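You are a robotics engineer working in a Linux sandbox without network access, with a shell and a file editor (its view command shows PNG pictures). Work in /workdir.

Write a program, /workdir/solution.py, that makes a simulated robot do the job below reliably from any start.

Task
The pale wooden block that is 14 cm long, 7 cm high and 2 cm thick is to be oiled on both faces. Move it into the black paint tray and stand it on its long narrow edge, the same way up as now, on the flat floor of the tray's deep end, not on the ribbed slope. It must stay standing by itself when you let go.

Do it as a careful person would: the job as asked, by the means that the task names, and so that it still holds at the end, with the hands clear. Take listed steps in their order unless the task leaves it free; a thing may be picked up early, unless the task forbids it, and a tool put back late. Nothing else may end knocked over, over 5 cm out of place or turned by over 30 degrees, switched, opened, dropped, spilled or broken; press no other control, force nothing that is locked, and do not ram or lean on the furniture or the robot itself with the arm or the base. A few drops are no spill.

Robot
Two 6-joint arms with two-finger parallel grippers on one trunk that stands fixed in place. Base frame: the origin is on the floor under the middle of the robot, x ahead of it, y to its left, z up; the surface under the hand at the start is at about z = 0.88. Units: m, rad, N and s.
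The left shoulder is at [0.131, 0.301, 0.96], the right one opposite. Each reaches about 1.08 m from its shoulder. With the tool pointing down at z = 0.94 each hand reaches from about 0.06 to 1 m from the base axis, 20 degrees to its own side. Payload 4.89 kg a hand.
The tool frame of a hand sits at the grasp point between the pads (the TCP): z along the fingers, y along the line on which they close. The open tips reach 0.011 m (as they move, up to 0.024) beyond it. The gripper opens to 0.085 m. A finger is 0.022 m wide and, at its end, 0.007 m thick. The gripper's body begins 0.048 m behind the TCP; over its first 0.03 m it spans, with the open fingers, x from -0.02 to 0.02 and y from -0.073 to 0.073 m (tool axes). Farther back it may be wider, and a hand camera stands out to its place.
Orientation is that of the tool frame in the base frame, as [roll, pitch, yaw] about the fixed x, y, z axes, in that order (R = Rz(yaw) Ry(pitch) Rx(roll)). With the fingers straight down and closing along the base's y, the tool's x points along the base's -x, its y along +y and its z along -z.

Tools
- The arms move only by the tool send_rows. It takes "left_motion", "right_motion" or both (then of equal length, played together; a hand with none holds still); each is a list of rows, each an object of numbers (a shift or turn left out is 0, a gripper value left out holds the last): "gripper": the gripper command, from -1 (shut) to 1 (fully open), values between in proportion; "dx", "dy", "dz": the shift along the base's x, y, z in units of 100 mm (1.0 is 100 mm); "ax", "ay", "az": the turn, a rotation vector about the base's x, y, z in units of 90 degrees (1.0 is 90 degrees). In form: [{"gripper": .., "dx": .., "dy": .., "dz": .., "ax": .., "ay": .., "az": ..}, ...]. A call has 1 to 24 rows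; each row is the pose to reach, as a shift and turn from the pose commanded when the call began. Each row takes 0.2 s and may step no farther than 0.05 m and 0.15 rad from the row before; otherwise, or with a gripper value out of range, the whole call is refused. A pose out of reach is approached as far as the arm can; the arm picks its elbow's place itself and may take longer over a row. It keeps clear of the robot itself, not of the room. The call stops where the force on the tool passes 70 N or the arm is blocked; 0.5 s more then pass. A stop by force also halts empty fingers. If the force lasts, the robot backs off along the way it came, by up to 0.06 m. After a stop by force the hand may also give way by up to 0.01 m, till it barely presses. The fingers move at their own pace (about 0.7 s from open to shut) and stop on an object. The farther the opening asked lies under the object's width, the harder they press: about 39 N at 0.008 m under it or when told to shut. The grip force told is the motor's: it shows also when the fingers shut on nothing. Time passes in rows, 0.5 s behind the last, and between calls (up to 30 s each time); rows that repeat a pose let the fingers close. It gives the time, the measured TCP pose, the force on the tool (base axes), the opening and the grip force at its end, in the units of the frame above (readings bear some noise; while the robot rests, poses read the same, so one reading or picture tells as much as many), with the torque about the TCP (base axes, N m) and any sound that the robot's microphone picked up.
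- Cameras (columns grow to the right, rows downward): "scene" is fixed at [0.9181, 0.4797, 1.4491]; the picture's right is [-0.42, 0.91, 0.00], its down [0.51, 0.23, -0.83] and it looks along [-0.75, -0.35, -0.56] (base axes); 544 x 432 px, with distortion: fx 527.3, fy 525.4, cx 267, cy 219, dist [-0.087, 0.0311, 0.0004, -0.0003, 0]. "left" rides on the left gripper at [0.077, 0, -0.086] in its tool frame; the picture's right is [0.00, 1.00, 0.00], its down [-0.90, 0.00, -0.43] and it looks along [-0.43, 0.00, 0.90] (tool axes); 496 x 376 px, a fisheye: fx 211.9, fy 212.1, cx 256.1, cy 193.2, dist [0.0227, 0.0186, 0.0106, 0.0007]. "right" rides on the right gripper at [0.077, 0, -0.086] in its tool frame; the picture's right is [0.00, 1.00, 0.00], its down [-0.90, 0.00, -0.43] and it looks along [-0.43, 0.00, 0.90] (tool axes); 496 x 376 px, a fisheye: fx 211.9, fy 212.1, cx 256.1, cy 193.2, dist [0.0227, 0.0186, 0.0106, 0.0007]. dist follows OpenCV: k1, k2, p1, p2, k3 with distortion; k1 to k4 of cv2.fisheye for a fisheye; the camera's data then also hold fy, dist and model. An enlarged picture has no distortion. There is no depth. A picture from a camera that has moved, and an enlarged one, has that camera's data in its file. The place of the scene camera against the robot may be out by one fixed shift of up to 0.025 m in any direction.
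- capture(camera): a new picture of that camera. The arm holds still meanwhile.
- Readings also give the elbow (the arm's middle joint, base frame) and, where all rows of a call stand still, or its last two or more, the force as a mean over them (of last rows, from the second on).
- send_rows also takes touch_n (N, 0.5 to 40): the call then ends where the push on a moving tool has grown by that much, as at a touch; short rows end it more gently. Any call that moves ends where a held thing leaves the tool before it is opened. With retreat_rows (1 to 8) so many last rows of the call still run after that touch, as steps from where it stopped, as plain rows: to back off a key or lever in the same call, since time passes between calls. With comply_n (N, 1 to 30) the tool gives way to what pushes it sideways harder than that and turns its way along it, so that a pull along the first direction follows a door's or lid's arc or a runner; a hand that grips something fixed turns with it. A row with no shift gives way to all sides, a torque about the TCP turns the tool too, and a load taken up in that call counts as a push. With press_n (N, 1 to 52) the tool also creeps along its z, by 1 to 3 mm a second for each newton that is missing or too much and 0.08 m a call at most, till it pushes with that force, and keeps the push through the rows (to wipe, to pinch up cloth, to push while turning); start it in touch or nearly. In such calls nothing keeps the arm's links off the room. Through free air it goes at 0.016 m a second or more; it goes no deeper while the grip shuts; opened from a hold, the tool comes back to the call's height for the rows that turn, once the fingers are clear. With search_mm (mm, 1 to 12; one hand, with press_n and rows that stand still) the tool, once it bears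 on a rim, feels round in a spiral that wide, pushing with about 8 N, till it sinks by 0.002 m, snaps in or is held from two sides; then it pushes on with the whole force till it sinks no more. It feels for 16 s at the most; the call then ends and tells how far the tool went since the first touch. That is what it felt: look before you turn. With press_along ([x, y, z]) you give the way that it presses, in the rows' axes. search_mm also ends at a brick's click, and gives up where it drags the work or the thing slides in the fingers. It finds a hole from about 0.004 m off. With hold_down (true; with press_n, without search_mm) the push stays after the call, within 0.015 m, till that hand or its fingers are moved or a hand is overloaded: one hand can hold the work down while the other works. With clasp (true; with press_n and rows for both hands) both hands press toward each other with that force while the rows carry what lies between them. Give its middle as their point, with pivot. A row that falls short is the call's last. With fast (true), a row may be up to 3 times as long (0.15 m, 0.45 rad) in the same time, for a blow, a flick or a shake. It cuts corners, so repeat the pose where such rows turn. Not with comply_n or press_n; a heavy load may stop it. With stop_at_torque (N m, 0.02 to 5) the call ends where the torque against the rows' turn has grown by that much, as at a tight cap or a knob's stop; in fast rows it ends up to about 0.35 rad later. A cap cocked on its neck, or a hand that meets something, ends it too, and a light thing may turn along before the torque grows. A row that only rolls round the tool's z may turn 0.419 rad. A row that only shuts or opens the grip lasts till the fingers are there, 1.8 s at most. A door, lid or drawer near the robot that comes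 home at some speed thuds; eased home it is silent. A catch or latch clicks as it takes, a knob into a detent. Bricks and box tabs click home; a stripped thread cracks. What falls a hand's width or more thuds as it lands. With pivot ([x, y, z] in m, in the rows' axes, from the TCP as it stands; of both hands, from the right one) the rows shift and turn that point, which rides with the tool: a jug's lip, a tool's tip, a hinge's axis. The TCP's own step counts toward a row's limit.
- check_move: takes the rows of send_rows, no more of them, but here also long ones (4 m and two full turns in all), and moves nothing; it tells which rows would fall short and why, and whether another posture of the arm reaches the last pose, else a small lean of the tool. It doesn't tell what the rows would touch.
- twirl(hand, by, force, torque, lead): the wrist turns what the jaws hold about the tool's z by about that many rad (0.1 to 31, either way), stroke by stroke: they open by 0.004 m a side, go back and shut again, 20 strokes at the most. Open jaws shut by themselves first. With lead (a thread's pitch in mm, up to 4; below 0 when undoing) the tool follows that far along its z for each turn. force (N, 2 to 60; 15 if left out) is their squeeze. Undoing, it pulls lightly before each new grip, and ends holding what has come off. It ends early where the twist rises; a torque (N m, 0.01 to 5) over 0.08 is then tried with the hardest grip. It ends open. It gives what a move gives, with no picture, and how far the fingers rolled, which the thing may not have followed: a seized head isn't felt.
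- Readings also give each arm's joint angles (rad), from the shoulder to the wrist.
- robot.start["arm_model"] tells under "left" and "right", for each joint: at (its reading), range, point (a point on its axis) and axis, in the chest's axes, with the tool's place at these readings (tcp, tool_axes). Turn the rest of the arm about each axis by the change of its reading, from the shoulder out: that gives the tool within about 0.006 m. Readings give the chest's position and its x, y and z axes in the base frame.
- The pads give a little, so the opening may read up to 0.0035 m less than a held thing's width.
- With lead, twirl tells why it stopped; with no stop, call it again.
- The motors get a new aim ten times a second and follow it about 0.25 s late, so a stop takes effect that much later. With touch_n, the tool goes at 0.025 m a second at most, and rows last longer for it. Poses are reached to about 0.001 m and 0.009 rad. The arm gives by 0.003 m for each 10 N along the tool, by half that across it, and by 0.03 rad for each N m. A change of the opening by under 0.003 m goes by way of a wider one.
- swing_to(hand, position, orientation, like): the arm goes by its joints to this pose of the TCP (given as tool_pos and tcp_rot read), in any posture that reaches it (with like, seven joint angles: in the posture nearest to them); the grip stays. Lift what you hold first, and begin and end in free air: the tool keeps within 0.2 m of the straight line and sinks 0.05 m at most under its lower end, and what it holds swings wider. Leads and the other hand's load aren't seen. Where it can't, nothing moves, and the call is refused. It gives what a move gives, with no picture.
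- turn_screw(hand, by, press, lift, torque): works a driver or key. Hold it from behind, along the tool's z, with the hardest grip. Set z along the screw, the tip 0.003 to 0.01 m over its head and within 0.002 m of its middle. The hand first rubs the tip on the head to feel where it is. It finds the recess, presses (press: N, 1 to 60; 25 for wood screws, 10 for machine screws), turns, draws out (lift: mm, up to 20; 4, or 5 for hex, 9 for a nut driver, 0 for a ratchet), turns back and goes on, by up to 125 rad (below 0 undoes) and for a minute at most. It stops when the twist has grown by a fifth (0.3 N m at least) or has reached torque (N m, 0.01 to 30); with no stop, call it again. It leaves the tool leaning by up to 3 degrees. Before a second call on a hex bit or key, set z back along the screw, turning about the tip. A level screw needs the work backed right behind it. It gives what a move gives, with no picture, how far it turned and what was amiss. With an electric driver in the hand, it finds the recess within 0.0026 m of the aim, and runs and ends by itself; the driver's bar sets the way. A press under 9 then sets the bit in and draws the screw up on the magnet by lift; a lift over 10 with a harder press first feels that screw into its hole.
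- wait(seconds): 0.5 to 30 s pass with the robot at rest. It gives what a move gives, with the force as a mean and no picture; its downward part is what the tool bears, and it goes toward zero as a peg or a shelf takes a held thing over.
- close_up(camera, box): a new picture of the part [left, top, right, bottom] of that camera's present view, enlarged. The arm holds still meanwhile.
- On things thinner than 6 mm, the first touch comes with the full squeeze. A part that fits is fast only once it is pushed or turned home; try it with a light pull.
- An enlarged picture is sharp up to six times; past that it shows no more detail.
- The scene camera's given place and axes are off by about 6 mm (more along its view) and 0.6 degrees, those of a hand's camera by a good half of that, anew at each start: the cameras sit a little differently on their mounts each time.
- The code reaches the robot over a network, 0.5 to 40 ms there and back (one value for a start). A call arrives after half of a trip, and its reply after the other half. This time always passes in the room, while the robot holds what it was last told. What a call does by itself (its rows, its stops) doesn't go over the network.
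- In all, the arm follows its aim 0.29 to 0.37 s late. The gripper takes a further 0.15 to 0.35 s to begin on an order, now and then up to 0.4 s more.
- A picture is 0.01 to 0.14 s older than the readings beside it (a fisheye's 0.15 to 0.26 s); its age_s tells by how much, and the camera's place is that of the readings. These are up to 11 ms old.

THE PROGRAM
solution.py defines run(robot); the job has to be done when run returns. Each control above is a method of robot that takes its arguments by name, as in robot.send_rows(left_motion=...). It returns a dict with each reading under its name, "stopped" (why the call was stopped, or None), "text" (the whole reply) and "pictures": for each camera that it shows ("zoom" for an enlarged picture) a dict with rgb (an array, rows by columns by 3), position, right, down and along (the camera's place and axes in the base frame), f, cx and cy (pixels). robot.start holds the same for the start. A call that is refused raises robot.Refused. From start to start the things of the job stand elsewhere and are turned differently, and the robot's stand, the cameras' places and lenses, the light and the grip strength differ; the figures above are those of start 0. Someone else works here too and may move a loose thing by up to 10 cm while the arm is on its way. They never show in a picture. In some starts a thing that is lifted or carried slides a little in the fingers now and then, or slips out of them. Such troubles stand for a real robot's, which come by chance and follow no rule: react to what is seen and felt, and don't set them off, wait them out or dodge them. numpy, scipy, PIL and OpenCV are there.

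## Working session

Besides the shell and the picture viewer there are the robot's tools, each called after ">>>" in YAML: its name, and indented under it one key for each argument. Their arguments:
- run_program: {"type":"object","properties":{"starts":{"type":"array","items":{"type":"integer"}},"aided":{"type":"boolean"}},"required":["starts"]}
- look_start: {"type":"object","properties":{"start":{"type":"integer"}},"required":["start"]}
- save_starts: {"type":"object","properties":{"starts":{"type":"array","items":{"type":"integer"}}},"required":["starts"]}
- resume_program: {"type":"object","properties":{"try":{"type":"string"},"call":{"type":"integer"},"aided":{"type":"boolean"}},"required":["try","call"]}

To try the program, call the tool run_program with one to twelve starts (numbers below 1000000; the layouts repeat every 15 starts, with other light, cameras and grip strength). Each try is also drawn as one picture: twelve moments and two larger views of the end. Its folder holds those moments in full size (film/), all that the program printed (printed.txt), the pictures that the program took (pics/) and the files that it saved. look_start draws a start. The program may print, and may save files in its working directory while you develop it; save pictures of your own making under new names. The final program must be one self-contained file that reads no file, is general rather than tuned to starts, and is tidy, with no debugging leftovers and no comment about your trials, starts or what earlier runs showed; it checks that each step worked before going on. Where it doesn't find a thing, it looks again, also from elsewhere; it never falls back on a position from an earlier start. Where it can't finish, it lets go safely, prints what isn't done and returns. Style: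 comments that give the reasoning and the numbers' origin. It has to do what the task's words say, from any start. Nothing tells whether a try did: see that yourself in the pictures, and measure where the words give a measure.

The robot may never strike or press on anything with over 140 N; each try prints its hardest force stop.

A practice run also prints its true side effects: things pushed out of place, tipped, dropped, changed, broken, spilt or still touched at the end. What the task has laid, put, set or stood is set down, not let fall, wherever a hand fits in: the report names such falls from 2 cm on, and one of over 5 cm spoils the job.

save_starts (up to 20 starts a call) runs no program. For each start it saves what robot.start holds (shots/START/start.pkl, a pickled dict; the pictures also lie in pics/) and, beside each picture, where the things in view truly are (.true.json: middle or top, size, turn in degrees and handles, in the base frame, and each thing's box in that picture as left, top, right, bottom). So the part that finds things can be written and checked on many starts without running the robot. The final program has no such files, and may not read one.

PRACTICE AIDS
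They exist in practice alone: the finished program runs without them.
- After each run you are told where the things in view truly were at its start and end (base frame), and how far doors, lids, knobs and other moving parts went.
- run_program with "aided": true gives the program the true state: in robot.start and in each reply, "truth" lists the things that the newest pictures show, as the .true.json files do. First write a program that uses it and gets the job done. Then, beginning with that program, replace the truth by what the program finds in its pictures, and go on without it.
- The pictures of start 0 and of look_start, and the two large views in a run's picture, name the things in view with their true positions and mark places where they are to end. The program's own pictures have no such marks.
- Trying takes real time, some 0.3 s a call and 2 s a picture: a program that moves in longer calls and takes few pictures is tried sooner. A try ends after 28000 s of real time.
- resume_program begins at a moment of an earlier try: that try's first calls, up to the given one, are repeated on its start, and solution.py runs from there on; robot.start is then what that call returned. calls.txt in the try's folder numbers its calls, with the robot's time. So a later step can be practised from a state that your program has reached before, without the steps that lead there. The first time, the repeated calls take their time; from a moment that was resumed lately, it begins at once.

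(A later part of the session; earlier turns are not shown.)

>>> run_program:
  starts: [222,203,183,184,189,190]
  aided: true

```text
start 222: the program ran to its end; ended at 52 s after 39 calls; force stops 0; side effects: none; picture: runs/022_start222/film.png
truly, at the start (base frame, m): maple offcut middle [0.516, 0.419, 0.915], turned 46.0 degrees; paint tray top [0.604, -0.104, 0.884], turned -7.0 degrees; ear defenders middle [0.47, 0.7, 0.921], turned 90.0 degrees; maple end panel middle [0.77, 0.37, 0.889], turned 88.0 degrees; panel with scribe moulding middle [0.77, 0.67, 0.893], turned -179.0 degrees; paint tray middle [0.709, -0.117, 0.912], turned -7.0 degrees
truly, at the end (base frame, m): maple offcut middle [0.606, -0.106, 0.919], turned 83.0 degrees; paint tray middle [0.709, -0.117, 0.912], turned -7.0 degrees; drawer bottom screw 4 middle [0.66, -0.747, 0.975], slid to 0.0 (shut -0.001, open 0.019); hanging cleat middle [0.71, -0.45, 0.889], turned 87.0 degrees; corner glue block middle [0.95, -0.103, 0.895], turned 95.0 degrees; dowel 3 middle [0.877, -0.35, 0.93], slid to 0.0 (shut -0.001, open 0.015); dowel 1 middle [0.883, -0.51, 0.93], slid to 0.0 (shut -0.001, open 0.015); dowel 2 middle [0.88, -0.43, 0.93], slid to 0.0 (shut -0.001, open 0.015); spring clamp middle [0.481, -0.77, 0.892], turned 160.0 degrees; dowelled rail middle [0.88, -0.43, 0.899], turned 92.0 degrees; upturned drawer box middle [0.77, -0.85, 0.924], turned 94.0 degrees
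truly, parts that move: dowel 3 slides from -1 (shut) to 15 (open) mm: 0 at the start, 0 to 0 on the way, 0 at the end; dowel 2 slides from -1 (shut) to 15 (open) mm: 0 at the start, 0 to 0 on the way, 0 at the end; drawer bottom screw 4 slides from -1 (shut) to 19 (open) mm: 0 at the start, 0 to 0 on the way, 0 at the end; dowel 1 slides from -1 (shut) to 15 (open) mm: 0 at the start, 0 to 0 on the way, 0 at the end
MOUNT {'left': [0.003, 0.0, -0.017], 'right': [0.008, 0.002, -0.02]}
Done: the block stands on the floor of the tray's deep end.
TRUTH maple:[0.606, -0.106, 0.919],83.0,t0 paint:[0.709, -0.117, 0.912],-7.0,t0

start 203: the program ran to its end; ended at 61 s after 48 calls; force stops 0; side effects: none; picture: runs/022_start203/film.png
truly, at the start (base frame, m): maple offcut middle [0.41, 0.41, 0.915], turned -82.0 degrees; paint tray top [0.49, -0.012, 0.884], turned -111.0 degrees; paint tray middle [0.453, -0.111, 0.912], turned -111.0 degrees; ear defenders middle [0.42, 0.65, 0.921], turned 90.0 degrees; maple end panel middle [0.72, 0.32, 0.889], turned 88.0 degrees; corner glue block middle [0.9, -0.083, 0.895], turned 95.0 degrees; panel with scribe moulding middle [0.72, 0.62, 0.893], turned -179.0 degrees; brad nailer safety tip middle [0.968, 0.102, 1.084], slid to -0.0 (shut 0.0, open 0.006); cedar shim middle [0.9, 0.2, 0.884], turned 94.0 degrees
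truly, at the end (base frame, m): maple offcut middle [0.476, -0.01, 0.919], turned 160.0 degrees; paint tray top [0.49, -0.012, 0.884], turned -111.0 degrees; paint tray middle [0.453, -0.111, 0.912], turned -111.0 degrees; hanging cleat middle [0.66, -0.5, 0.889], turned 87.0 degrees; drawer bottom screw 4 middle [0.61, -0.797, 0.975], slid to 0.0 (shut -0.001, open 0.019); spring clamp middle [0.431, -0.82, 0.892], turned 160.0 degrees; maple end panel middle [0.72, 0.32, 0.889], turned 88.0 degrees
truly, parts that move: brad nailer safety tip slides from 0 (shut) to 6 (open) mm: -0 at the start, -0 to -0 on the way, -0 at the end; dowel 3 slides from -1 (shut) to 15 (open) mm: 0 at the start, 0 to 0 on the way, 0 at the end; dowel 2 slides from -1 (shut) to 15 (open) mm: 0 at the start, 0 to 0 on the way, 0 at the end; dowel 1 slides from -1 (shut) to 15 (open) mm: 0 at the start, 0 to 0 on the way, 0 at the end; battery charger pack lock turns from 0 (shut) to 90 (open) degrees: 90 at the start, 90 to 90 on the way, 90 at the end; drawer bottom screw 3 slides from -1 (shut) to 19 (open) mm: 0 at the start, 0 to 0 on the way, 0 at the end; drawer bottom screw 4 slides from -1 (shut) to 19 (open) mm: 0 at the start, 0 to 0 on the way, 0 at the end; glue gun trigger slides from 0 (shut) to 8 (open) mm: -0 at the start, -0 to -0 on the way, -0 at the end
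MOUNT {'left': [-0.008, -0.003, 0.013], 'right': [0.007, -0.002, -0.013]}
Done: the block stands on the floor of the tray's deep end.
TRUTH maple:[0.476, -0.01, 0.919],160.0,t0 paint:[0.453, -0.111, 0.912],-111.0,t0

start 183: the program ran to its end; ended at 107 s after 78 calls; force stops 0; side effects: none; picture: runs/022_start183/film.png
truly, at the start (base frame, m): maple offcut middle [0.544, 0.23, 0.915], turned -35.0 degrees; paint tray top [0.684, -0.08, 0.884], turned -176.0 degrees; paint tray middle [0.579, -0.087, 0.912], turned -176.0 degrees; ear defenders middle [0.47, 0.65, 0.921], turned 90.0 degrees; maple end panel middle [0.77, 0.32, 0.889], turned 88.0 degrees; hanging cleat middle [0.71, -0.5, 0.889], turned 87.0 degrees; panel with scribe moulding middle [0.77, 0.62, 0.893], turned -179.0 degrees; dowel 3 middle [0.877, -0.4, 0.93], slid to 0.0 (shut -0.001, open 0.015)
truly, at the end (base frame, m): maple offcut middle [0.68, -0.077, 0.919], turned -86.0 degrees; paint tray top [0.684, -0.08, 0.884], turned -176.0 degrees; paint tray middle [0.579, -0.087, 0.912], turned -176.0 degrees; corner glue block middle [0.95, -0.066, 0.895], turned 95.0 degrees; hanging cleat middle [0.71, -0.5, 0.889], turned 87.0 degrees; drawer bottom screw 4 middle [0.66, -0.797, 0.975], slid to 0.0 (shut -0.001, open 0.019); dowel 3 middle [0.877, -0.4, 0.93], slid to 0.0 (shut -0.001, open 0.015); dowel 2 middle [0.88, -0.48, 0.93], slid to 0.0 (shut -0.001, open 0.015); dowel 1 middle [0.883, -0.56, 0.93], slid to 0.0 (shut -0.001, open 0.015); dowelled rail middle [0.88, -0.48, 0.899], turned 92.0 degrees; cedar shim middle [0.95, 0.2, 0.884], turned 94.0 degrees
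truly, parts that move: dowel 3 slides from -1 (shut) to 15 (open) mm: 0 at the start, 0 to 0 on the way, 0 at the end; drawer bottom screw 4 slides from -1 (shut) to 19 (open) mm: 0 at the start, 0 to 0 on the way, 0 at the end; dowel 2 slides from -1 (shut) to 15 (open) mm: 0 at the start, 0 to 0 on the way, 0 at the end; dowel 1 slides from -1 (shut) to 15 (open) mm: 0 at the start, 0 to 0 on the way, 0 at the end; brad nailer safety tip slides from 0 (shut) to 6 (open) mm: -0 at the start, -0 to -0 on the way, -0 at the end
MOUNT {'left': [-0.008, -0.001, 0.017], 'right': [0.01, 0.002, -0.01]}
Setback: the block slipped out of the fingers.
Setback: the block slipped out of the fingers.
Done: the block stands on the floor of the tray's deep end.
TRUTH maple:[0.68, -0.077, 0.919],-86.0,t0 paint:[0.579, -0.087, 0.912],-176.0,t0

start 184: the program ran to its end; ended at 49 s after 40 calls; force stops 0; side effects: none; picture: runs/022_start184/film.png
truly, at the start (base frame, m): maple offcut middle [0.439, 0.2, 0.915], turned 109.0 degrees; paint tray top [0.381, -0.048, 0.884], turned -11.0 degrees; paint tray middle [0.484, -0.069, 0.912], turned -11.0 degrees; ear defenders middle [0.42, 0.65, 0.921], turned 90.0 degrees; maple end panel middle [0.72, 0.32, 0.889], turned 88.0 degrees; panel with scribe moulding middle [0.72, 0.62, 0.893], turned -179.0 degrees
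truly, at the end (base frame, m): maple offcut middle [0.383, -0.049, 0.919], turned 78.0 degrees; paint tray top [0.381, -0.048, 0.884], turned -11.0 degrees; paint tray middle [0.484, -0.069, 0.912], turned -11.0 degrees; hanging cleat middle [0.66, -0.5, 0.889], turned 87.0 degrees; drawer bottom screw 4 middle [0.61, -0.797, 0.975], slid to 0.0 (shut -0.001, open 0.019); dowel 2 middle [0.83, -0.48, 0.93], slid to 0.0 (shut -0.001, open 0.015); dowel 3 middle [0.827, -0.4, 0.93], slid to 0.0 (shut -0.001, open 0.015)
truly, parts that move: drawer bottom screw 4 slides from -1 (shut) to 19 (open) mm: 0 at the start, 0 to 0 on the way, 0 at the end; dowel 2 slides from -1 (shut) to 15 (open) mm: 0 at the start, 0 to 0 on the way, 0 at the end; dowel 3 slides from -1 (shut) to 15 (open) mm: 0 at the start, 0 to 0 on the way, 0 at the end
MOUNT {'left': [-0.009, 0.001, 0.017], 'right': [-0.006, 0.002, 0.014]}
Done: the block stands on the floor of the tray's deep end.
TRUTH maple:[0.383, -0.049, 0.919],78.0,t0 paint:[0.484, -0.069, 0.912],-11.0,t0

start 189: the program ran to its end; ended at 59 s after 48 calls; force stops 0; side effects: none; picture: runs/022_start189/film.png
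truly, at the start (base frame, m): maple offcut middle [0.379, 0.221, 0.915], turned 43.0 degrees; paint tray top [0.394, -0.158, 0.884], turned 3.0 degrees; maple end panel middle [0.72, 0.32, 0.889], turned 88.0 degrees; paint tray middle [0.499, -0.153, 0.913], turned 3.0 degrees; panel with scribe moulding middle [0.72, 0.62, 0.893], turned -179.0 degrees; ear defenders middle [0.42, 0.65, 0.921], turned 90.0 degrees; cedar shim middle [0.9, 0.2, 0.884], turned 94.0 degrees
truly, at the end (base frame, m): maple offcut middle [0.397, -0.16, 0.919], turned 93.0 degrees; paint tray top [0.394, -0.158, 0.884], turned 3.0 degrees; paint tray middle [0.499, -0.153, 0.912], turned 3.0 degrees; drawer bottom screw 4 middle [0.61, -0.797, 0.975], slid to 0.0 (shut -0.001, open 0.019); hanging cleat middle [0.66, -0.5, 0.889], turned 87.0 degrees; spring clamp middle [0.431, -0.82, 0.892], turned 160.0 degrees; dowel 1 middle [0.833, -0.56, 0.93], slid to 0.0 (shut -0.001, open 0.015); dowel 2 middle [0.83, -0.48, 0.93], slid to 0.0 (shut -0.001, open 0.015)
truly, parts that move: dowel 3 slides from -1 (shut) to 15 (open) mm: 0 at the start, 0 to 0 on the way, 0 at the end; dowel 2 slides from -1 (shut) to 15 (open) mm: 0 at the start, 0 to 0 on the way, 0 at the end; dowel 1 slides from -1 (shut) to 15 (open) mm: 0 at the start, 0 to 0 on the way, 0 at the end; battery charger pack lock turns from 0 (shut) to 90 (open) degrees: 90 at the start, 90 to 90 on the way, 90 at the end; drawer bottom screw 3 slides from -1 (shut) to 19 (open) mm: 0 at the start, 0 to 0 on the way, 0 at the end; drawer bottom screw 4 slides from -1 (shut) to 19 (open) mm: 0 at the start, 0 to 0 on the way, 0 at the end; glue gun trigger slides from 0 (shut) to 8 (open) mm: -0 at the start, -0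 to -0 on the way, -0 at the end; glue gun switch turns from 0 (shut) to 50 (open) degrees: 0 at the start, 0 to 0 on the way, 0 at the end
MOUNT {'left': [0.01, -0.0, -0.015], 'right': [-0.009, -0.0, 0.013]}
Done: the block stands on the floor of the tray's deep end.
TRUTH maple:[0.397, -0.16, 0.919],93.0,t0 paint:[0.499, -0.153, 0.912],3.0,t0

start 190: the program ran to its end; ended at 48 s after 39 calls; force stops 0; side effects: none; picture: runs/022_start190/film.png
truly, at the start (base frame, m): maple offcut middle [0.547, 0.128, 0.915], turned 137.0 degrees; paint tray top [0.457, -0.253, 0.884], turned 89.0 degrees; hanging cleat middle [0.71, -0.55, 0.889], turned 87.0 degrees; dowel 3 middle [0.877, -0.45, 0.93], slid to 0.0 (shut -0.001, open 0.015); corner glue block middle [0.835, -0.17, 0.895], turned 95.0 degrees; dowel 2 middle [0.88, -0.53, 0.93], slid to 0.0 (shut -0.001, open 0.015); paint tray middle [0.458, -0.148, 0.913], turned 89.0 degrees; maple end panel middle [0.77, 0.27, 0.889], turned 88.0 degrees; dowelled rail middle [0.88, -0.53, 0.899], turned 92.0 degrees; dowel 1 middle [0.883, -0.61, 0.93], slid to 0.0 (shut -0.001, open 0.015)
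truly, at the end (base frame, m): maple offcut middle [0.457, -0.252, 0.919], turned 179.0 degrees; paint tray middle [0.458, -0.148, 0.912], turned 89.0 degrees; spring clamp middle [0.481, -0.87, 0.892], turned 160.0 degrees; corner glue block middle [0.835, -0.17, 0.895], turned 95.0 degrees; hanging cleat middle [0.71, -0.55, 0.889], turned 87.0 degrees
truly, parts that move: dowel 3 slides from -1 (shut) to 15 (open) mm: 0 at the start, 0 to 0 on the way, 0 at the end; dowel 2 slides from -1 (shut) to 15 (open) mm: 0 at the start, 0 to 0 on the way, 0 at the end; dowel 1 slides from -1 (shut) to 15 (open) mm: 0 at the start, 0 to 0 on the way, 0 at the end; drawer bottom screw 4 slides from -1 (shut) to 19 (open) mm: 0 at the start, 0 to 0 on the way, 0 at the end
MOUNT {'left': [-0.004, -0.002, 0.013], 'right': [-0.008, -0.003, 0.014]}
Done: the block stands on the floor of the tray's deep end.
TRUTH maple:[0.457, -0.252, 0.919],179.0,t0 paint:[0.458, -0.148, 0.912],89.0,t0
```

```bash
cd /workdir && ./build.sh clean && wc -l solution.py && awk 'length>120' solution.py | head; cat build.sh; ls runs | tail -5
```

```text
1122 solution.py
1122 solution.py
#!/bin/bash
cd /workdir
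cat src/a_vision.py src/b_hands.py src/c_job.py > solution.py
if [ "$1" != clean ]; then cat src/z_dev.py $1 >> solution.py; fi
python -c "import ast;ast.parse(open('solution.py').read())" && wc -l solution.py
022_start184
022_start189
022_start190
022_start203
022_start222
```

```bash
cd /workdir && sed -n 1,420p solution.py
```

```text
"""Stand the maple block on its long edge on the flat floor of the paint tray's deep end.

Both things are found by fitting their outlines to the hand cameras' pictures, and the
ribs tell the tray's slope from its deep end.  One hand grips the block from above,
carries it just over the rim and lets go only when it is felt to bear on the floor.
Each step is checked; after a slip or a miss the job goes on from a fresh look.  A block
that has fallen flat is brought upright by handing it from one hand to the other.
"""

import itertools
from collections import namedtuple

import cv2
import numpy as np
from scipy.ndimage import map_coordinates
from scipy.spatial.transform import Rotation as Rot

# Sizes in metres.  The bench height and the block's size are the task's (the
# fingers read the "2 cm" as 0.019); the tray was measured, its floor by touch.
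BENCH_Z = 0.88
LENGTH, THICK, HEIGHT = 0.14, 0.019, 0.07
TRAY_LENGTH, TRAY_WIDTH, TRAY_HEIGHT = 0.34, 0.28, 0.065
TRAY_DRAFT = 0.018               # the walls lean in by this much from rim to foot
RIM_Z = BENCH_Z + TRAY_HEIGHT
FLOOR_Z = BENCH_Z + 0.004
# The tray's x runs from the deep end to the slope, from the tray's middle.  Its bed
# (x, then z) is the flat floor, a step and the slope.  The block may stand on the
# part of the floor that keeps 0.015 from the step.
TRAY_BED = (-0.04, -0.0175, 0.17), (FLOOR_Z, 0.907, 0.934)
FLOOR_X, FLOOR_HALF_WIDTH = (-0.150, -0.055), 0.115
UP = np.array([0.0, 0.0, 1.0])


class Pose(namedtuple("Pose", "pos axes")):
    """A place and a rotation matrix.  Block: x long, y through, z up."""

    def at(self, local):
        return self.pos + np.asarray(local) @ self.axes.T

    def local(self, point):
        return (np.asarray(point) - self.pos) @ self.axes

    def __matmul__(self, other):
        return Pose(self.at(other.pos), self.axes @ other.axes)

    def inverse(self):
        return Pose(self.local(np.zeros(3)), self.axes.T)

    @property
    def yaw(self):
        return np.arctan2(self.axes[1, 0], self.axes[0, 0])


def turn(vector):
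    return Rot.from_rotvec(vector).as_matrix()


def wrap(angle, period=2 * np.pi):
    return (angle + period / 2) % period - period / 2


def unit(v):
    return v / np.maximum(np.linalg.norm(v, axis=-1, keepdims=True), 1e-9)


def grid(*ranges):
    return np.array(list(itertools.product(*ranges)), float)


def ramp(value, low, high):
    return np.clip((value - low) / (high - low), 0, 1)


def inward(tray, points):
    """How far inside the tray's outer rim the points lie, seen from above."""
    return np.min((TRAY_LENGTH / 2, TRAY_WIDTH / 2) - np.abs(tray.local(points)[..., :2]), axis=-1)


def ground(tray, points):
    """The height of the bench or the tray under the points (the rim is 0.01 wide)."""
    depth = inward(tray, points)
    wall = np.interp(depth, (0.01, 0.021), (RIM_Z, FLOOR_Z))
    bed = np.interp(tray.local(points)[..., 0], *TRAY_BED)
    return np.where(depth > 0, np.maximum(wall, bed), BENCH_Z)


# ------------------------------------------------------------------ seeing

class View:
    """One picture of a hand camera, turned into maps of "wood", "black" and "bare" bench."""

    def __init__(self, picture, tool, gap, cast=None):
        self.picture = picture
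        self.tray = None         # once it is known, its walls are allowed for
        self.pos = np.array(picture["position"], float)
        self.axes = np.array([picture[k] for k in ("right", "down", "along")], float)
        rgb = cv2.GaussianBlur(picture["rgb"].astype(np.float32), (0, 0), 0.8)
        self.seen = self._unhidden(rgb.shape[:2], tool, gap)
        self.light = rgb.mean(axis=2)
        # Log ratios of the channels don't change in shadow (+8 calms the noise
        # in the dark).  The bench fills most of the bright half of a picture
        # from high up and so gives the camera's colour cast; closer pictures
        # are handed that cast.
        log = np.log(rgb + 8)
        chroma = log[..., :2] - log[..., 1:]
        level = np.clip(np.percentile(self.light[self.seen], 85), 150, 230)
        burnt = ramp(rgb[..., 0], 244, 252)
        bench = self.seen & (self.light > 0.7 * level) & (burnt == 0)
        self.cast = np.median(chroma[bench], axis=0) if cast is None else cast
        red, yellow = np.moveaxis(chroma - self.cast, 2, 0)
        # Maple is 0.08 to 0.2 redder and 0.15 to 0.3 yellower than the bench.
        # Stains are only yellower, plastic is far yellower, the floor is dark.
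        # Where glare has burnt out the red channel, yellowness has to do alone.
        self.wood = (np.minimum(np.maximum(ramp(red, 0.015, 0.075), burnt), ramp(yellow, 0.03, 0.14))
                     * ramp(yellow, 0.65, 0.5) * ramp(self.light / level, 0.25, 0.45))
        # The tray is under half as bright as the bench, and not brown as the floor is.
        brown = ramp(cv2.GaussianBlur(red, (0, 0), 1.5), 0.02, 0.12)
        self.black = ramp(self.light / level, 0.7, 0.4) * (1 - 0.7 * brown)
        # The grain changes blue far more than red; shadows change both alike.
        self.pallor = log[..., 2] - 0.7 * log[..., 0]
        self.bare = (self.wood < 0.3) & (self.light > 0.5 * level) & (np.abs(yellow) < 0.4)

    def _unhidden(self, shape, tool, gap):
        """Pixels inside the lens's circle that the hand's own gripper leaves free."""
        rows, cols = np.indices(shape)
        radius = np.hypot(cols - self.picture["cx"], rows - self.picture["cy"])
        free = (radius < 1.18 * self.picture["f"]).astype(np.uint8)
        inner, tip = gap / 2 - 0.002, 0.028 - 0.012 * (gap / 0.085) ** 2
        parts = [grid((-0.036, 0.036), (-0.022, 0.022), (-0.09, -0.062))]
        for side in (-1, 1):
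            pad = grid((-0.013, 0.013), (inner, inner + 0.014), (tip - 0.045, tip))
            knuckle = grid((-0.022, 0.022), (inner, inner + 0.034), (tip - 0.046,))
            root = grid((-0.024, 0.024), (0.008, 0.078), (-0.075,))
            parts += [pad * (1, side, 1), np.vstack([knuckle, root]) * (1, side, 1)]
        for part in parts:
            # Straight edges bend in a fisheye, hence the points between the corners.
            points = np.concatenate([part[:, None] * s + part * (1 - s) for s in (0.25, 0.5)])
            pixels = self.project(tool.at(points.reshape(-1, 3)))
            cv2.fillConvexPoly(free, cv2.convexHull(pixels.astype(np.int32)), 0)
        return free.astype(bool)

    def project(self, points):
        """Pixels of base-frame points (OpenCV's fisheye model)."""
        p = self.picture
        v = (points - self.pos) @ self.axes.T
        r = np.maximum(np.hypot(v[..., 0], v[..., 1]), 1e-9)
        angle = np.arctan2(r, v[..., 2])
        bent = angle * np.polyval([*p["dist"][::-1], 1], angle ** 2) / r
        return np.stack([p["cx"] + p["f"] * bent * v[..., 0],
                         p["cy"] + p["fy"] * bent * v[..., 1]], axis=-1)

    def sample(self, image, points, smooth=False):
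        """The image's values at the points, and whether each is in sight."""
        pixels = self.project(points)
        rows, cols = image.shape
        x, y = np.clip(pixels[..., 0], 0, cols - 1), np.clip(pixels[..., 1], 0, rows - 1)
        i, j = np.rint(y).astype(int), np.rint(x).astype(int)
        seen = self.seen[i, j] & (x == pixels[..., 0]) & (y == pixels[..., 1])
        if image is self.wood and self.tray is not None:
            seen &= ~self._behind_wall(points)
        return (map_coordinates(image, [y, x], order=1) if smooth else image[i, j]), seen

    def _behind_wall(self, points):
        """Whether the lines of sight pass under the tray's rim, give or take 0.005."""
        share = (RIM_Z - points[..., 2:]) / (self.pos[2] - points[..., 2:])
        at_rim = inward(self.tray, points + share * (self.pos - points))
        return (share[..., 0] > 0) & np.where(inward(self.tray, points) > 0.01, at_rim < 0.015, at_rim > -0.005)


class Solid:
    """A box, or a box that narrows downward, whose outline is matched to a colour map."""

    def __init__(self, colour, size, draft=0.0, consent=1.0):
        self.colour = colour
        self.consent = consent   # share of the views that must show the colour at a point
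        signs = grid((-1, 1), (-1, 1), (-1, 1))
        self.corners = signs * size / 2 - draft * signs * (1, 1, 0) * (signs[:, 2:] < 0)
        pairs = [(a, b) for a, b in itertools.combinations(range(8), 2)
                 if np.sum(signs[a] != signs[b]) == 1]
        start, end = self.corners[np.array(pairs).T]
        self.lengths = np.linalg.norm(end - start, axis=1)
        self.directions = unit(end - start)
        self.start, self.end = start, end
        # For each edge, the outward normals of the two faces that meet in it.
        self.normals = np.array([[self._normal(signs[:, k] == signs[a, k])
                                  for k in range(3) if signs[a, k] == signs[b, k]]
                                 for a, b in pairs])

    def _normal(self, on_face):
        a, b, c, _ = self.corners[on_face]
        normal = unit(np.cross(b - a, c - a))
        return normal * np.sign(normal @ a)

    def outline(self, view, pos, axes, count, coarse=0.0):
        """For many poses: points on the edges, outward steps, and weights.

        A step is one pixel, or `coarse` metres where that is more.  The weight is
        the length in steps that a point stands for, and zero off the outline.
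        """
        eye = np.einsum("hi,hij->hj", view.pos - pos, axes)
        facing = np.einsum("efi,hei->hef", self.normals, eye[:, None] - self.start) > 0
        # The corners are rounded or blurred, so the edges' ends are left out.
        share = np.linspace(0.1, 0.9, count)[:, None]
        points = self.start[:, None] + (self.end - self.start)[:, None] * share
        ray = points - eye[:, None, None]
        pixel = np.maximum(np.linalg.norm(ray, axis=-1) / view.picture["f"], coarse)
        across = np.cross(self.directions[:, None], unit(ray))
        weight = ((facing[..., 0] != facing[..., 1]) * self.lengths / count)[..., None]
        weight = weight * np.linalg.norm(across, axis=-1) / pixel
        out = unit(across) * (np.sign(np.sum(across * points, axis=-1)) * pixel)[..., None]
        back = axes.transpose(0, 2, 1)
        return (points.reshape(-1, 3) @ back + pos[:, None],
                out.reshape(len(pos), -1, 3) @ back, weight.reshape(len(pos), -1))

    def match(self, views, pos, axes, reach=3.0, count=8, coarse=0.0005):
        """Per pose, the shares of the outline that show as a colour edge and that are in sight."""
        edge, sight = np.zeros((2, len(pos)))
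        for view in views:
            points, out, weight = self.outline(view, pos, axes, count, coarse)
            image = getattr(view, self.colour)
            inside, seen_in = view.sample(image, points - reach * out)
            outside, seen_out = view.sample(image, points + reach * out)
            weight = weight / weight.sum(axis=1, keepdims=True) * (seen_in & seen_out)
            edge += np.sum(weight * ramp(inside - outside, 0.05, 0.5), axis=1) / len(views)
            sight += weight.sum(axis=1) / len(views)
        return edge, sight

    def quality(self, views, pose):
        """Share of the outline in sight that shows as an edge; low if little is in sight."""
        edge, sight = self.match(views, pose.pos[None], pose.axes[None])
        return edge[0] / max(sight[0], 0.3)

    def refine(self, views, pose, freedom):
        """Pull the outline onto the nearest colour edges (robust Gauss-Newton).

        freedom: the expected error of the given pose along, then about, its own axes.
        """
        freedom, change = np.array(freedom, float), np.zeros(6)
        for reach, coarse in ((10, 0.0015), (8, 0.0012), (6, 0.0009), (5, 0.0006), (4, 0.0004), (3, 0), (3, 0)):
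            offsets = np.arange(-reach, reach + 0.1, 0.5)
            normal, pull = np.eye(6), -change
            for view in views:
                points, out, weight = (a[0] for a in self.outline(
                    view, pose.pos[None], pose.axes[None], 24, coarse))
                points, out, weight = points[weight > 0], out[weight > 0], weight[weight > 0]
                span = np.arange(-reach - 2, reach + 2.1, 0.5)[:, None]
                values, seen = view.sample(getattr(view, self.colour),
                                           points[:, None] + span * out[:, None], True)
                # The fall of the colour over 4 pixels; its centre of mass is the edge.
                fall = values[:, :-8] - values[:, 8:]
                strength = fall.max(axis=1).clip(0)
                peak = offsets[np.argmax(fall - 0.02 * np.abs(offsets), axis=1)]
                mass = (fall - 0.6 * strength[:, None]).clip(0) * (np.abs(offsets - peak[:, None]) <= 3)
                miss = mass @ offsets / (mass.sum(axis=1) + 1e-9)
                weight = (np.minimum(weight / 5, 1) * ramp(strength, 0.2, 0.6) * seen.all(axis=1)
                          / (1 + (2 * miss / reach) ** 2))
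                per_metre = out @ pose.axes / np.sum(out * out, axis=1, keepdims=True)
                slope = np.hstack([per_metre, np.cross(pose.local(points), per_metre)]) * freedom
                normal += slope.T @ (slope * weight[:, None])
                pull += slope.T @ (miss * weight)
            step = np.linalg.solve(normal, pull)
            change += step
            pose = pose @ Pose((step * freedom)[:3], turn((step * freedom)[3:]))
        return pose

    def search(self, views, places, turns, freedom, keep=6):
        """The best fit among all places and turns: (pose, quality)."""
        def coloured(points):
            """Whether the views that see each point agree on the colour, and whether any sees it."""
            values, seen = np.array([v.sample(getattr(v, self.colour), points) for v in views]).swapaxes(0, 1)
            return np.sum((values > 0.3) * seen, axis=0) >= self.consent * seen.sum(axis=0), seen.any(axis=0)

        # Cheap tests first: the middle, then points two thirds out to the corners.
        places = places[np.logical_and(*coloured(places))]
        p, t = np.indices((len(places), len(turns))).reshape(2, -1)
        misses = np.zeros(len(p), int)
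        for corner in self.corners * 0.66:
            misses += ~coloured(places[p] + (turns @ corner)[t])[0]
            p, t, misses = (a[misses <= 2] for a in (p, t, misses))
        if len(p) == 0:
            return None, 0.0
        pos, axes = places[p], turns[t]
        # Outline in sight counts for a pose where over a third of it is an edge, else against.
        merit = np.concatenate([np.dot((1, -0.45), self.match(views, pos[i:i + 2000], axes[i:i + 2000], 4.0, 3, 0.001))
                                for i in range(0, len(pos), 2000)])
        fits = []
        for _ in range(keep):
            best = np.argmax(merit)
            pose = self.refine(views, Pose(pos[best], axes[best]), freedom)
            fits.append((np.dot((1, -0.65), self.match(views, pose.pos[None], pose.axes[None]))[0], pose))
            alike = np.abs(np.sum(axes * axes[best], axis=1)).min(axis=1) > 0.95
            merit[alike & (np.linalg.norm(pos - pos[best], axis=1) < 0.03)] = -np.inf
        pose = max(fits, key=lambda fit: fit[0])[1]
        return pose, self.quality(views, pose)


BLOCK = Solid("wood", (LENGTH, THICK, HEIGHT))
# The block or an arm may cover part of the tray in one view of two.
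TRAY = Solid("black", (TRAY_LENGTH, TRAY_WIDTH, TRAY_HEIGHT), TRAY_DRAFT, consent=0.5)
# Expected errors for Solid.refine.  What stands on the bench only shifts and yaws.
STANDING = (0.02, 0.02, 0.0, 0.0, 0.0, 0.2)
SHIFTING = (0.012, 0.012, 0.012, 0.0, 0.0, 0.0)
FREE = (0.02, 0.02, 0.02, 0.2, 0.2, 0.2)
LAID_FLAT = turn((np.pi / 2, 0, 0))


def yaws(step, most=90):
    """Turns about the vertical, in degrees each way.  Half a turn brings a box back on itself."""
    return turn(np.radians(np.arange(-most, most, step))[:, None] * UP)


def attitudes():
    """Every way the block can lie, in steps of 15 degrees."""
    tips = []
    for slant in np.radians(np.arange(0, 91, 15)):
        for toward in np.linspace(0, 2 * np.pi, max(1, int(24 * np.sin(slant))), endpoint=False):
            tips.append(turn(slant * np.array([np.cos(toward), np.sin(toward), 0])))
    return (np.array(tips)[:, None] @ yaws(15) @ LAID_FLAT).reshape(-1, 3, 3)


def places_around(point, half_x, half_y, step, heights):
    return grid(point[0] + np.arange(-half_x, half_x + step / 2, step),
                point[1] + np.arange(-half_y, half_y + step / 2, step), heights)


def ribbing(view, tray):
    """How much more fine texture the tray's +x end shows than its -x end (a log ratio)."""
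    # Turned end for end, this patch of the slope falls on the bare floor.
    patch = grid(np.linspace(0.075, 0.125, 14), np.linspace(-0.08, 0.08, 30), (-0.01,))
    log = np.log(view.light + 8)
    detail = np.abs(log - cv2.GaussianBlur(log, (0, 0), 2.0))
    rough = []
    for end in (1, -1):
        values, seen = view.sample(detail, tray.at(patch * (end, 1, 1)))
        if seen.mean() < 0.4:
            return 0.0
        rough.append(np.median(values[seen]))
    return np.log(rough[0] / rough[1])


def grain(view, block):
    """1 if the grain in view has the block's top at its +z, -1 if at its -z, 0 if it doesn't tell.

    On one face the wood is paler above a line that runs lengthwise near the middle,
    and 0.0045 lower along its leftmost quarter.  The edge of a shadow has no such jog.
    """
    block = BLOCK.refine([view], block, SHIFTING)
    facing = unit(block.local(view.pos))[1]
    # From the viewer's left to right in steps of 0.002, and upward in steps of 0.0005.
    patch = grid(np.linspace(0.059, -0.059, 60), (THICK / 2,), np.linspace(-0.016, 0.016, 65))
    values, seen = view.sample(view.pallor, block.at(patch * np.sign((facing, facing, 1))), True)
    if abs(facing) < 0.5 or seen.mean() < 0.9:
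        return 0
    face = values.reshape(60, 65)
    shows = []
    for way_up in (face, face[::-1, ::-1]):
        # The rise over 0.005, in the jog and in three stretches of the line, at the heights of both.
        rise = np.array([np.median(way_up[i:i + 12, 10:] - way_up[i:i + 12, :-10], axis=0) for i in (0, 24, 36, 48)])
        own, other = np.vstack([rise[0, :-9], rise[1:, 9:]]), np.vstack([rise[0, 9:], rise[1:, :-9]])
        # The line gives about 0.03, and bare wood under 0.01.
        shows.append(np.minimum(own, 2 * (own - other)).min(axis=0).max() > 0.014)
    return int(shows[0]) - int(shows[1])


# ------------------------------------------------------------------ moving

SIDE = {"left": 1, "right": -1}
OTHER = {"left": "right", "right": "left"}
DOWN = np.diag([-1.0, 1.0, -1.0])    # fingers down, closing along the base's y
HALF_TURN = Pose(np.zeros(3), turn(np.pi * UP))
UPSIDE_DOWN = Pose(np.zeros(3), np.diag([1.0, -1.0, -1.0]))
OPEN = 0.085


class Trouble(Exception):
    """A step didn't work; the job goes on after a fresh look."""


def pointing(pos, heading=0.0, lean=(0.0, 0.0, 0.0)):
    """A tool pose: fingers down, turned about the vertical, then leant (a rotation vector)."""
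    return Pose(np.array(pos, float), turn(lean) @ turn(heading * UP) @ DOWN)


def shifted(pose, shift):
    return Pose(pose.pos + shift, pose.axes)


def backed(tool, distance):
    """The tool drawn back along its fingers."""
    return shifted(tool, -distance * tool.axes[:, 2])


def angle_between(a, b):
    return Rot.from_matrix(a.axes.T @ b.axes).magnitude()


class Hands:
    """Both arms: their readings, their cameras and smooth, checked moves."""

    def __init__(self, robot):
        self.robot = robot
        self.readings = dict(robot.start)
        chest = np.array(robot.start["chest position"])
        self.base = {hand: chest + robot.start["arm_model"][hand]["point"][0] for hand in SIDE}
        self.cast = dict.fromkeys(SIDE)
        self.camera_fix = {hand: np.zeros(3) for hand in SIDE}    # in the tool frame
        self.overshoot = {}      # how far each hand went on after the block slipped out

    def tool(self, hand):
        return Pose(np.array(self.readings[hand + "_tool_pos"]),
                    Rot.from_euler("xyz", self.readings[hand + "_tcp_rot"]).as_matrix())

    def gap(self, hand):
        return self.readings[hand + "_finger_gap"]

    def look(self, hand):
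        picture = dict(self.robot.capture(camera=hand)["pictures"][hand])
        tool = self.tool(hand)
        picture["position"] = picture["position"] + tool.axes @ self.camera_fix[hand]
        view = View(picture, tool, self.gap(hand), self.cast[hand])
```

```bash
cd /workdir && sed -n 420,780p solution.py
```

```text
        view = View(picture, tool, self.gap(hand), self.cast[hand])
        self.cast[hand] = view.cast
        return view

    def spare_reach(self, hand, pos):
        """How much farther out than pos the hand could go with its fingers down.

        From the arm model: 0.817 of upper arm and forearm (0.805 keeps the elbow
        bent), the wrist 0.242 above the TCP, 0.1 inward and 0.134 to the side.
        """
        x, y, z = pos - self.base[hand]
        return np.hypot(np.sqrt(0.805 ** 2 - (z + 0.242) ** 2) + 0.1, 0.134) - np.hypot(x, y)

    def within_reach(self, hand, pos):
        """pos, drawn in toward the arm's base if it is too far out."""
        outward = unit((pos - self.base[hand]) * (1, 1, 0))
        return pos + outward * min(0.0, self.spare_reach(hand, np.array(pos, float)))

    def posture(self, hand, pose):
        """Split a tool pose into the lean, the arm's bearing and the wrist's twist from it."""
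        x, y, _ = pose.pos - self.base[hand]
        bearing = np.arctan2(y, x) + SIDE[hand] * np.arcsin(min(1.0, 0.134 / np.hypot(x, y)))
        fingers = pose.axes[:, 2]
        lean = unit(np.cross(-UP, fingers)) * np.arccos(np.clip(-fingers[2], -1, 1))
        heading = Pose(pose.pos, turn(-lean) @ pose.axes @ DOWN).yaw
        return lean, bearing, wrap(heading - bearing)

    def twist(self, hand, pose):
        return self.posture(hand, pose)[2]

    def _path(self, hand, goal):
        """The pose at a share of the way, and the way's length and turn.

        The heading goes by way of the wrist's twist, so that it never has to
        cross the joint's stop at half a turn.
        """
        start = self.tool(hand)
        ends = [self.posture(hand, pose) for pose in (start, goal)]
        a, b = (np.r_[pose.pos, bearing + twist, lean]
                for pose, (lean, bearing, twist) in zip((start, goal), ends))

        def pose_at(share):
            p = a + share * (b - a)
            return pointing(p[:3], p[3], p[4:])
        return pose_at, np.linalg.norm((b - a)[:3]), abs((b - a)[3]) + np.linalg.norm((b - a)[4:])

    def move(self, goals, speed=0.2, **feel):
        """Move one or both hands in a straight line, easing in and out.

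        speed is the top speed in m/s; feel goes to send_rows.  With touch_n the move
        may end early at a touch and then returns True; any other stop is a Trouble.
        """
        paths = {hand: self._path(hand, goal) for hand, goal in goals.items()}
        starts = {hand: self.tool(hand).pos for hand in goals}
        # A row lasts 0.2 s and may turn 0.15 rad; three rows ease in and three out.
        steps = max(max(length / (0.2 * speed), angle / 0.12) for _, length, angle in paths.values())
        count = int(np.ceil(steps)) + 3
        pace = np.minimum(np.minimum(np.arange(1, count + 1), np.arange(count, 0, -1)), 4)
        shares = np.r_[0, np.cumsum(pace)] / pace.sum()
        self.overshoot = {}
        for first in range(0, count, 24):
            call = dict(feel)
            for hand, (pose_at, _, _) in paths.items():
                origin = pose_at(shares[first])
                call[hand + "_motion"] = [self._row(origin, pose_at(share))
                                          for share in shares[first + 1:first + 25]]
            stopped = self._send(call)
            if stopped and "left the tool" in stopped:
                # A slip stops the arm about 3.5 rows late.
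                for hand, start in starts.items():
                    gone = self.tool(hand).pos - start
                    late = 3.5 * paths[hand][1] * np.diff(shares).max()
                    self.overshoot[hand] = unit(gone) * min(np.linalg.norm(gone), late)
                raise Trouble("the block slipped out of the fingers")
            if stopped and "touch_n" in feel and "force" in stopped:
                return True
            if stopped:
                raise Trouble(stopped)
        for hand, goal in goals.items():
            if "press_n" not in feel and np.linalg.norm(self.tool(hand).pos - goal.pos) > 0.01:
                raise Trouble(f"the {hand} hand fell short of its goal")
        return False

    @staticmethod
    def _row(origin, pose):
        shift = (pose.pos - origin.pos) / 0.1
        rotation = Rot.from_matrix(pose.axes @ origin.axes.T).as_rotvec() / (np.pi / 2)
        return dict(zip(("dx", "dy", "dz", "ax", "ay", "az"), map(float, np.r_[shift, rotation])))

    def _send(self, call):
        try:
            reply = self.robot.send_rows(**call)
        except self.robot.Refused as refusal:
            raise Trouble(f"a move was refused: {refusal}") from refusal
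        self.readings.update(reply)
        return reply["stopped"]

    def grip(self, hand, gap):
        """Bring the fingers to a gap (0: the hardest grip) and wait till they are there."""
        for _ in range(3):
            stopped = self._send({hand + "_motion": [{"gripper": 2 * gap / OPEN - 1}]})
            holding = gap < self.gap(hand) and self.readings[hand + "_grip_force"] > 5
            if not stopped and (holding or abs(self.gap(hand) - gap) < 0.003):
                return


# ------------------------------------------------------------------ gripping

# pose: the tool in the block's frame; gap: the opening to come in with; width: what the
# fingers close on; feel: how much deeper they grope for the ground; cost: lowest is best.
Grasp = namedtuple("Grasp", "pose gap width feel cost")
# The usual grip is across the thickness, the TCP 0.028 under the top: the whole pad
# bears, and the gripper's body stays 0.02 above the block and clear of the tray's rim.
TOP = Pose(np.array([0.0, 0.0, HEIGHT / 2 - 0.028]), DOWN)
NARROW = 0.045               # an opening that fits between the block and a wall


def grasps():
    """Ways to grip the block.  By an end or over a face, it has to be handed over afterward."""
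    ways = [Grasp(shifted(TOP, (along, 0, up)), gap, THICK, 0.0, 10 * (abs(along) + up) + OPEN - gap)
            for along, up, gap in grid((0, -0.03, 0.03), (0, 0.018), (OPEN, NARROW))]
    end = Pose(np.array([LENGTH / 2 - 0.02, 0, 0]), turn((0, np.pi / 2, 0)) @ DOWN)
    ways.append(Grasp(end, NARROW, THICK, 0.0, 2.0))
    # Over a face the open tips reach 0.01 down its edges, off the middle to leave
    # room for the other hand.
    for along in (0.04, -0.04):
        face = Pose(np.array([along, THICK / 2 + 0.001, 0]), LAID_FLAT.T @ DOWN)
        ways.append(Grasp(face, OPEN, HEIGHT, 0.014, 2.0))
    return [way._replace(pose=pose) for way in ways
            for twin in (way.pose, HALF_TURN @ way.pose) for pose in (twin, twin @ HALF_TURN)]


def clearance(tray, tool, gap):
    """The least height of the gripper over the bench and tray, were it 0.003 wider all round."""
    tip = 0.024 - 0.013 * (gap / OPEN) ** 2
    z = np.arange(tip, -0.08, -0.004)
    # Finger, knuckle and body, after the sizes given with the task.
    half_x, out = (np.interp(tip - z, (0.035, 0.047, 0.06), sizes) + 0.003
                   for sizes in ((0.011, 0.02, 0.02), (0.008, 0.025, 0.031)))
    shell = [np.c_[sx * half_x, sy * (gap / 2 + part * out), z]
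             for sx, sy, part in grid((-1, 0, 1), (-1, 1), (0, 0.5, 1))]
    camera = grid((0.05, 0.075, 0.1), (-0.025, 0, 0.025), (-0.07,))
    points = tool.at(np.vstack(shell + [camera]))
    return np.min(points[:, 2] - ground(tray, points))


def squared(axes, direction):
    """The axes, turned so that the one nearest to a direction lies along it."""
    nearest = axes[:, np.argmax(np.abs(direction @ axes))]
    return Rot.align_vectors([direction], [nearest * np.sign(nearest @ direction)])[0].as_matrix() @ axes


def pinched(held):
    """The pads centre what they hold and square it to themselves."""
    return Pose(held.pos * (1, 0, 1), squared(held.axes, np.array([0.0, 1.0, 0.0])))


def moved(before, after):
    """Whether two fits differ by more than the cameras' errors explain."""
    return np.linalg.norm(after.pos - before.pos) > 0.02 or angle_between(before, after) > 0.15


def believable(found, grade, before):
    """Whether to trust a fit whose quality is `grade` times the good one.

    Glare, the dark floor or an arm can take much of an outline, so a fit that only
    confirms the pose known before needs less.
    """
    return grade > 1 or (grade > 0.6 and not moved(before, found))


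def foot(block):
    return block.at(BLOCK.corners)[:, 2].min()


def tilt(block):
    return np.arccos(np.clip(block.axes[2, 2], -1, 1))


# ------------------------------------------------------------------ the job

CARRY_Z = RIM_Z + 0.025      # the block's foot passes the rim, even after a small slide
CARRY_SPEED = 0.08           # under half the 0.19 m/s that would tip it if it fell
TOUCH = 5                    # N; well over the sensor's noise and the block's 1.3 N
GOOD_BLOCK, GOOD_TRAY = 0.75, 0.5    # least share of the outline that must show
MOUNT_ERROR = 0.023          # the most a hand camera may be off along its view: 4 times the usual
MEETING_Z = RIM_Z + 0.095    # for handing over; the block and both grippers clear the rim by 0.02
ATTEMPTS = 25                # every slip costs one, and a slippery block may slip again and again


class Job:
    def __init__(self, robot):
        self.hands = Hands(robot)
        self.tray = self.block = None
        self.tray_known = False  # whether self.tray is right, also as to which end is the deep one
        self.overview = []       # the first pictures from high up
        self.holder = None       # the hand that has the block
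        self.held = None         # the block's pose in that hand's tool frame

    def look(self, hand):
        view = self.hands.look(hand)
        view.tray = self.tray
        return view

    def travel(self, hand, goal, speed=0.2):
        """Move a hand while the other keeps 0.42 to its side, high up, and watches the tray."""
        other = OTHER[hand]
        side = SIDE[other]
        y = side * (max(side * goal.pos[1], side * self.tray.pos[1]) + 0.42)
        post = pointing((np.clip(self.tray.pos[0], 0.45, 0.6), y, 1.2), 0.0, (-side * 0.45, 0, 0))
        self.hands.move({hand: goal, other: post}, speed)

    def nearer_hand(self, point):
        return max(SIDE, key=lambda hand: self.hands.spare_reach(hand, point))

    # ---- finding the tray

    def survey(self):
        """Pictures from high over the bench: first in front of the arms, then from elsewhere."""
        for x, left_y, right_y in ((0.48, 0.33, -0.1), (0.64, 0.15, -0.3), (0.45, 0.55, 0.1),
                                   (0.45, 0.0, -0.45)):
            self.hands.move({"left": pointing((x, left_y, 1.22)),
                             "right": pointing((x + 0.04, right_y, 1.22))})
            views = [self.look(hand) for hand in SIDE]
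            self.overview = self.overview or views
            yield views

    def find_tray(self):
        places = places_around((0.55, 0), 0.35, 0.7, 0.012, [RIM_Z - TRAY_HEIGHT / 2])
        for views in self.survey():
            found, quality = TRAY.search(views, places, yaws(6), STANDING, 3)
            if quality > GOOD_TRAY:
                self.tray = found
                self.tray_known = self.find_deep_end()
                if self.tray_known:
                    return
        raise Trouble("the tray and its deep end weren't made out")

    def find_deep_end(self):
        """Look straight down into the tray: the ribs make the slope the rougher end."""
        hand = self.nearer_hand(self.tray.pos)
        for ahead, z in ((0.04, 1.2), (0.0, 1.16), (0.08, 1.14)):
            x, y, _ = self.tray.pos
            self.travel(hand, pointing(self.hands.within_reach(hand, (x + ahead, y, z))))
            views = [self.look(h) for h in (hand, OTHER[hand])]
            evidence = ribbing(views[0], self.tray) if self.track_tray(views, 90) else 0.0
            # The ribs give about 1.6.
            if abs(evidence) > 0.5:
                self.tray = self.tray if evidence > 0 else self.tray @ HALF_TURN
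                return True
        return False

    def track_tray(self, views, degrees=30):
        """Find the tray again; somebody may have moved it by 0.1 and turned it a little.

        Half hidden by an arm, it would fit crosswise too, hence the limit on the turn.
        """
        found, quality = TRAY.search(views, places_around(self.tray.pos, 0.132, 0.132, 0.012, self.tray.pos[2:]),
                                     yaws(6, degrees) @ self.tray.axes, STANDING, 3)
        if not believable(found, quality / GOOD_TRAY, self.tray):
            return False
        self.tray = found
        for view in views:
            view.tray = found
        return True

    # ---- finding the block

    def find_block(self):
        """Look closely where it was last known to be, then wherever the survey suggests."""
        if self.block is not None and self.inspect(self.block.pos):
            return
        ways = [(HEIGHT, yaws(10), STANDING)]
        if self.block is not None:
            ways.append((THICK, yaws(10) @ LAID_FLAT, (0.02, 0, 0.02, 0, 0.2, 0)))
        for views in self.survey():
            for height, turns, freedom in ways:
                # Farther than 0.35 from a camera, the fisheye shows too little to go by.
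                places = places_around((0.55, 0), 0.35, 0.85, 0.008, [BENCH_Z + height / 2])
                off = np.min([np.linalg.norm((places - view.pos)[:, :2], axis=1) for view in views], axis=0)
                found, quality = BLOCK.search(views, places[off < 0.35], turns, freedom)
                if quality > 0.6 and self.inspect(found.pos):
                    return
        raise Trouble("the block wasn't found")

    def inspect(self, point):
        """Look for the block within 0.15 of a point, from two sides or, unless it stands, three."""
        hand, views, untouched = self.nearer_hand(point), [], self.block is None
        for ahead, aside, z in ((0.06, 0.07, 1.16), (0.06, -0.07, 1.16), (0.15, 0.0, 1.12)):
            self.travel(hand, pointing(self.hands.within_reach(hand, (point[0] + ahead, point[1] + aside, z))))
            views.append(self.look(hand))
            if len(views) == 1:
                continue
            if inward(self.tray, point) > -0.1:
                self.track_tray(views)
            if untouched or len(views) == 2:
                found, quality = BLOCK.search(views, places_around(
                    point, 0.15, 0.15, 0.006, [BENCH_Z + HEIGHT / 2]), yaws(6), (0.02, 0.02, 0.01, 0, 0, 0.2))
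            else:
                found, quality = BLOCK.search(views, places_around(
                    point, 0.15, 0.15, 0.01, np.arange(0.89, 0.975, 0.01)), attitudes(), FREE, 10)
            if quality < (0.9 if len(views) == 2 else GOOD_BLOCK):
                continue
            if untouched:
                # It still stands on the bench, so any other height is the error of the camera's mount.
                error = (foot(found) - BENCH_Z) * UP
                self.hands.camera_fix[hand] -= error @ self.hands.tool(hand).axes
                found = shifted(found, -error)
            if self.adopt(self.same_way_up(found), views):
                return True
        return False

    def adopt(self, found, views):
        """Take a fit for the block, unless it is sunk in the bench: a smaller piece of wood fits so."""
        found = self.settled(found, views)
        if foot(found) < BENCH_Z - MOUNT_ERROR:
            return False
        self.block = found
        self.correct_top(views)
        return True

    def same_way_up(self, found):
        """Both long edges have the same shape, so guess the top from the block's last pose.

        It is the edge nearer to where the top was.  If the block has toppled, its
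        middle has gone about 0.045 toward the top; that is weighed against 0.025.
        """
        toward = UP
        if self.block is not None:
            top = self.block.axes[:, 2]
            toward = 0.025 * top + (found.pos - self.block.pos) * (1, 1, 0) * max(top[2], 0)
        return found if found.axes[:, 2] @ toward > 0 else found @ UPSIDE_DOWN

    def correct_top(self, views):
        """A fallen block may have tumbled, so its grain overrules that guess; True if it did."""
        wrong = tilt(self.block) > 0.3 and sum(grain(view, self.block) for view in views) < 0
        if wrong:
            self.block = self.block @ UPSIDE_DOWN
        return wrong

    def settled(self, found, views):
        """Let a fit come to rest on the bench or tray, as pictures tell height and tilt poorly.

        Of the tilts within 0.36 rad, the one with the lowest middle is the resting one.  If that
        is over 0.015 lower or fits the pictures worse, the block is propped up as found.
        """
        level = squared(found.axes, UP)
        tilts = np.arange(-33, 34) * 0.04
        axes = turn(grid(tilts, tilts, (0,))) @ level
        axes = axes[Rot.from_matrix(axes @ found.axes.T).magnitude() < 0.36]
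        # Its sides are drawn in by 0.004, lest that much error hang it on a wall.
        half = np.array([LENGTH, THICK, HEIGHT]) / 2 - 0.004 * (1 - np.abs(level[2]))
        points = grid(np.linspace(-1, 1, 21), (-1, 1), np.linspace(-1, 1, 9)) * half @ axes.transpose(0, 2, 1)
        heights = np.max(ground(self.tray, found.pos + points) - points[..., 2], axis=1)
        rest = Pose(np.r_[found.pos[:2], heights.min()], axes[heights.argmin()])
        shown = BLOCK.refine(views, Pose(found.pos, rest.axes), SHIFTING)
        fits = BLOCK.quality(views, shown) > BLOCK.quality(views, found) - 0.1
        return rest if fits and -MOUNT_ERROR < found.pos[2] - rest.pos[2] < 0.015 else found

    def measure(self, view):
        """Measure the resting block anew; somebody may have shifted or turned it."""
```

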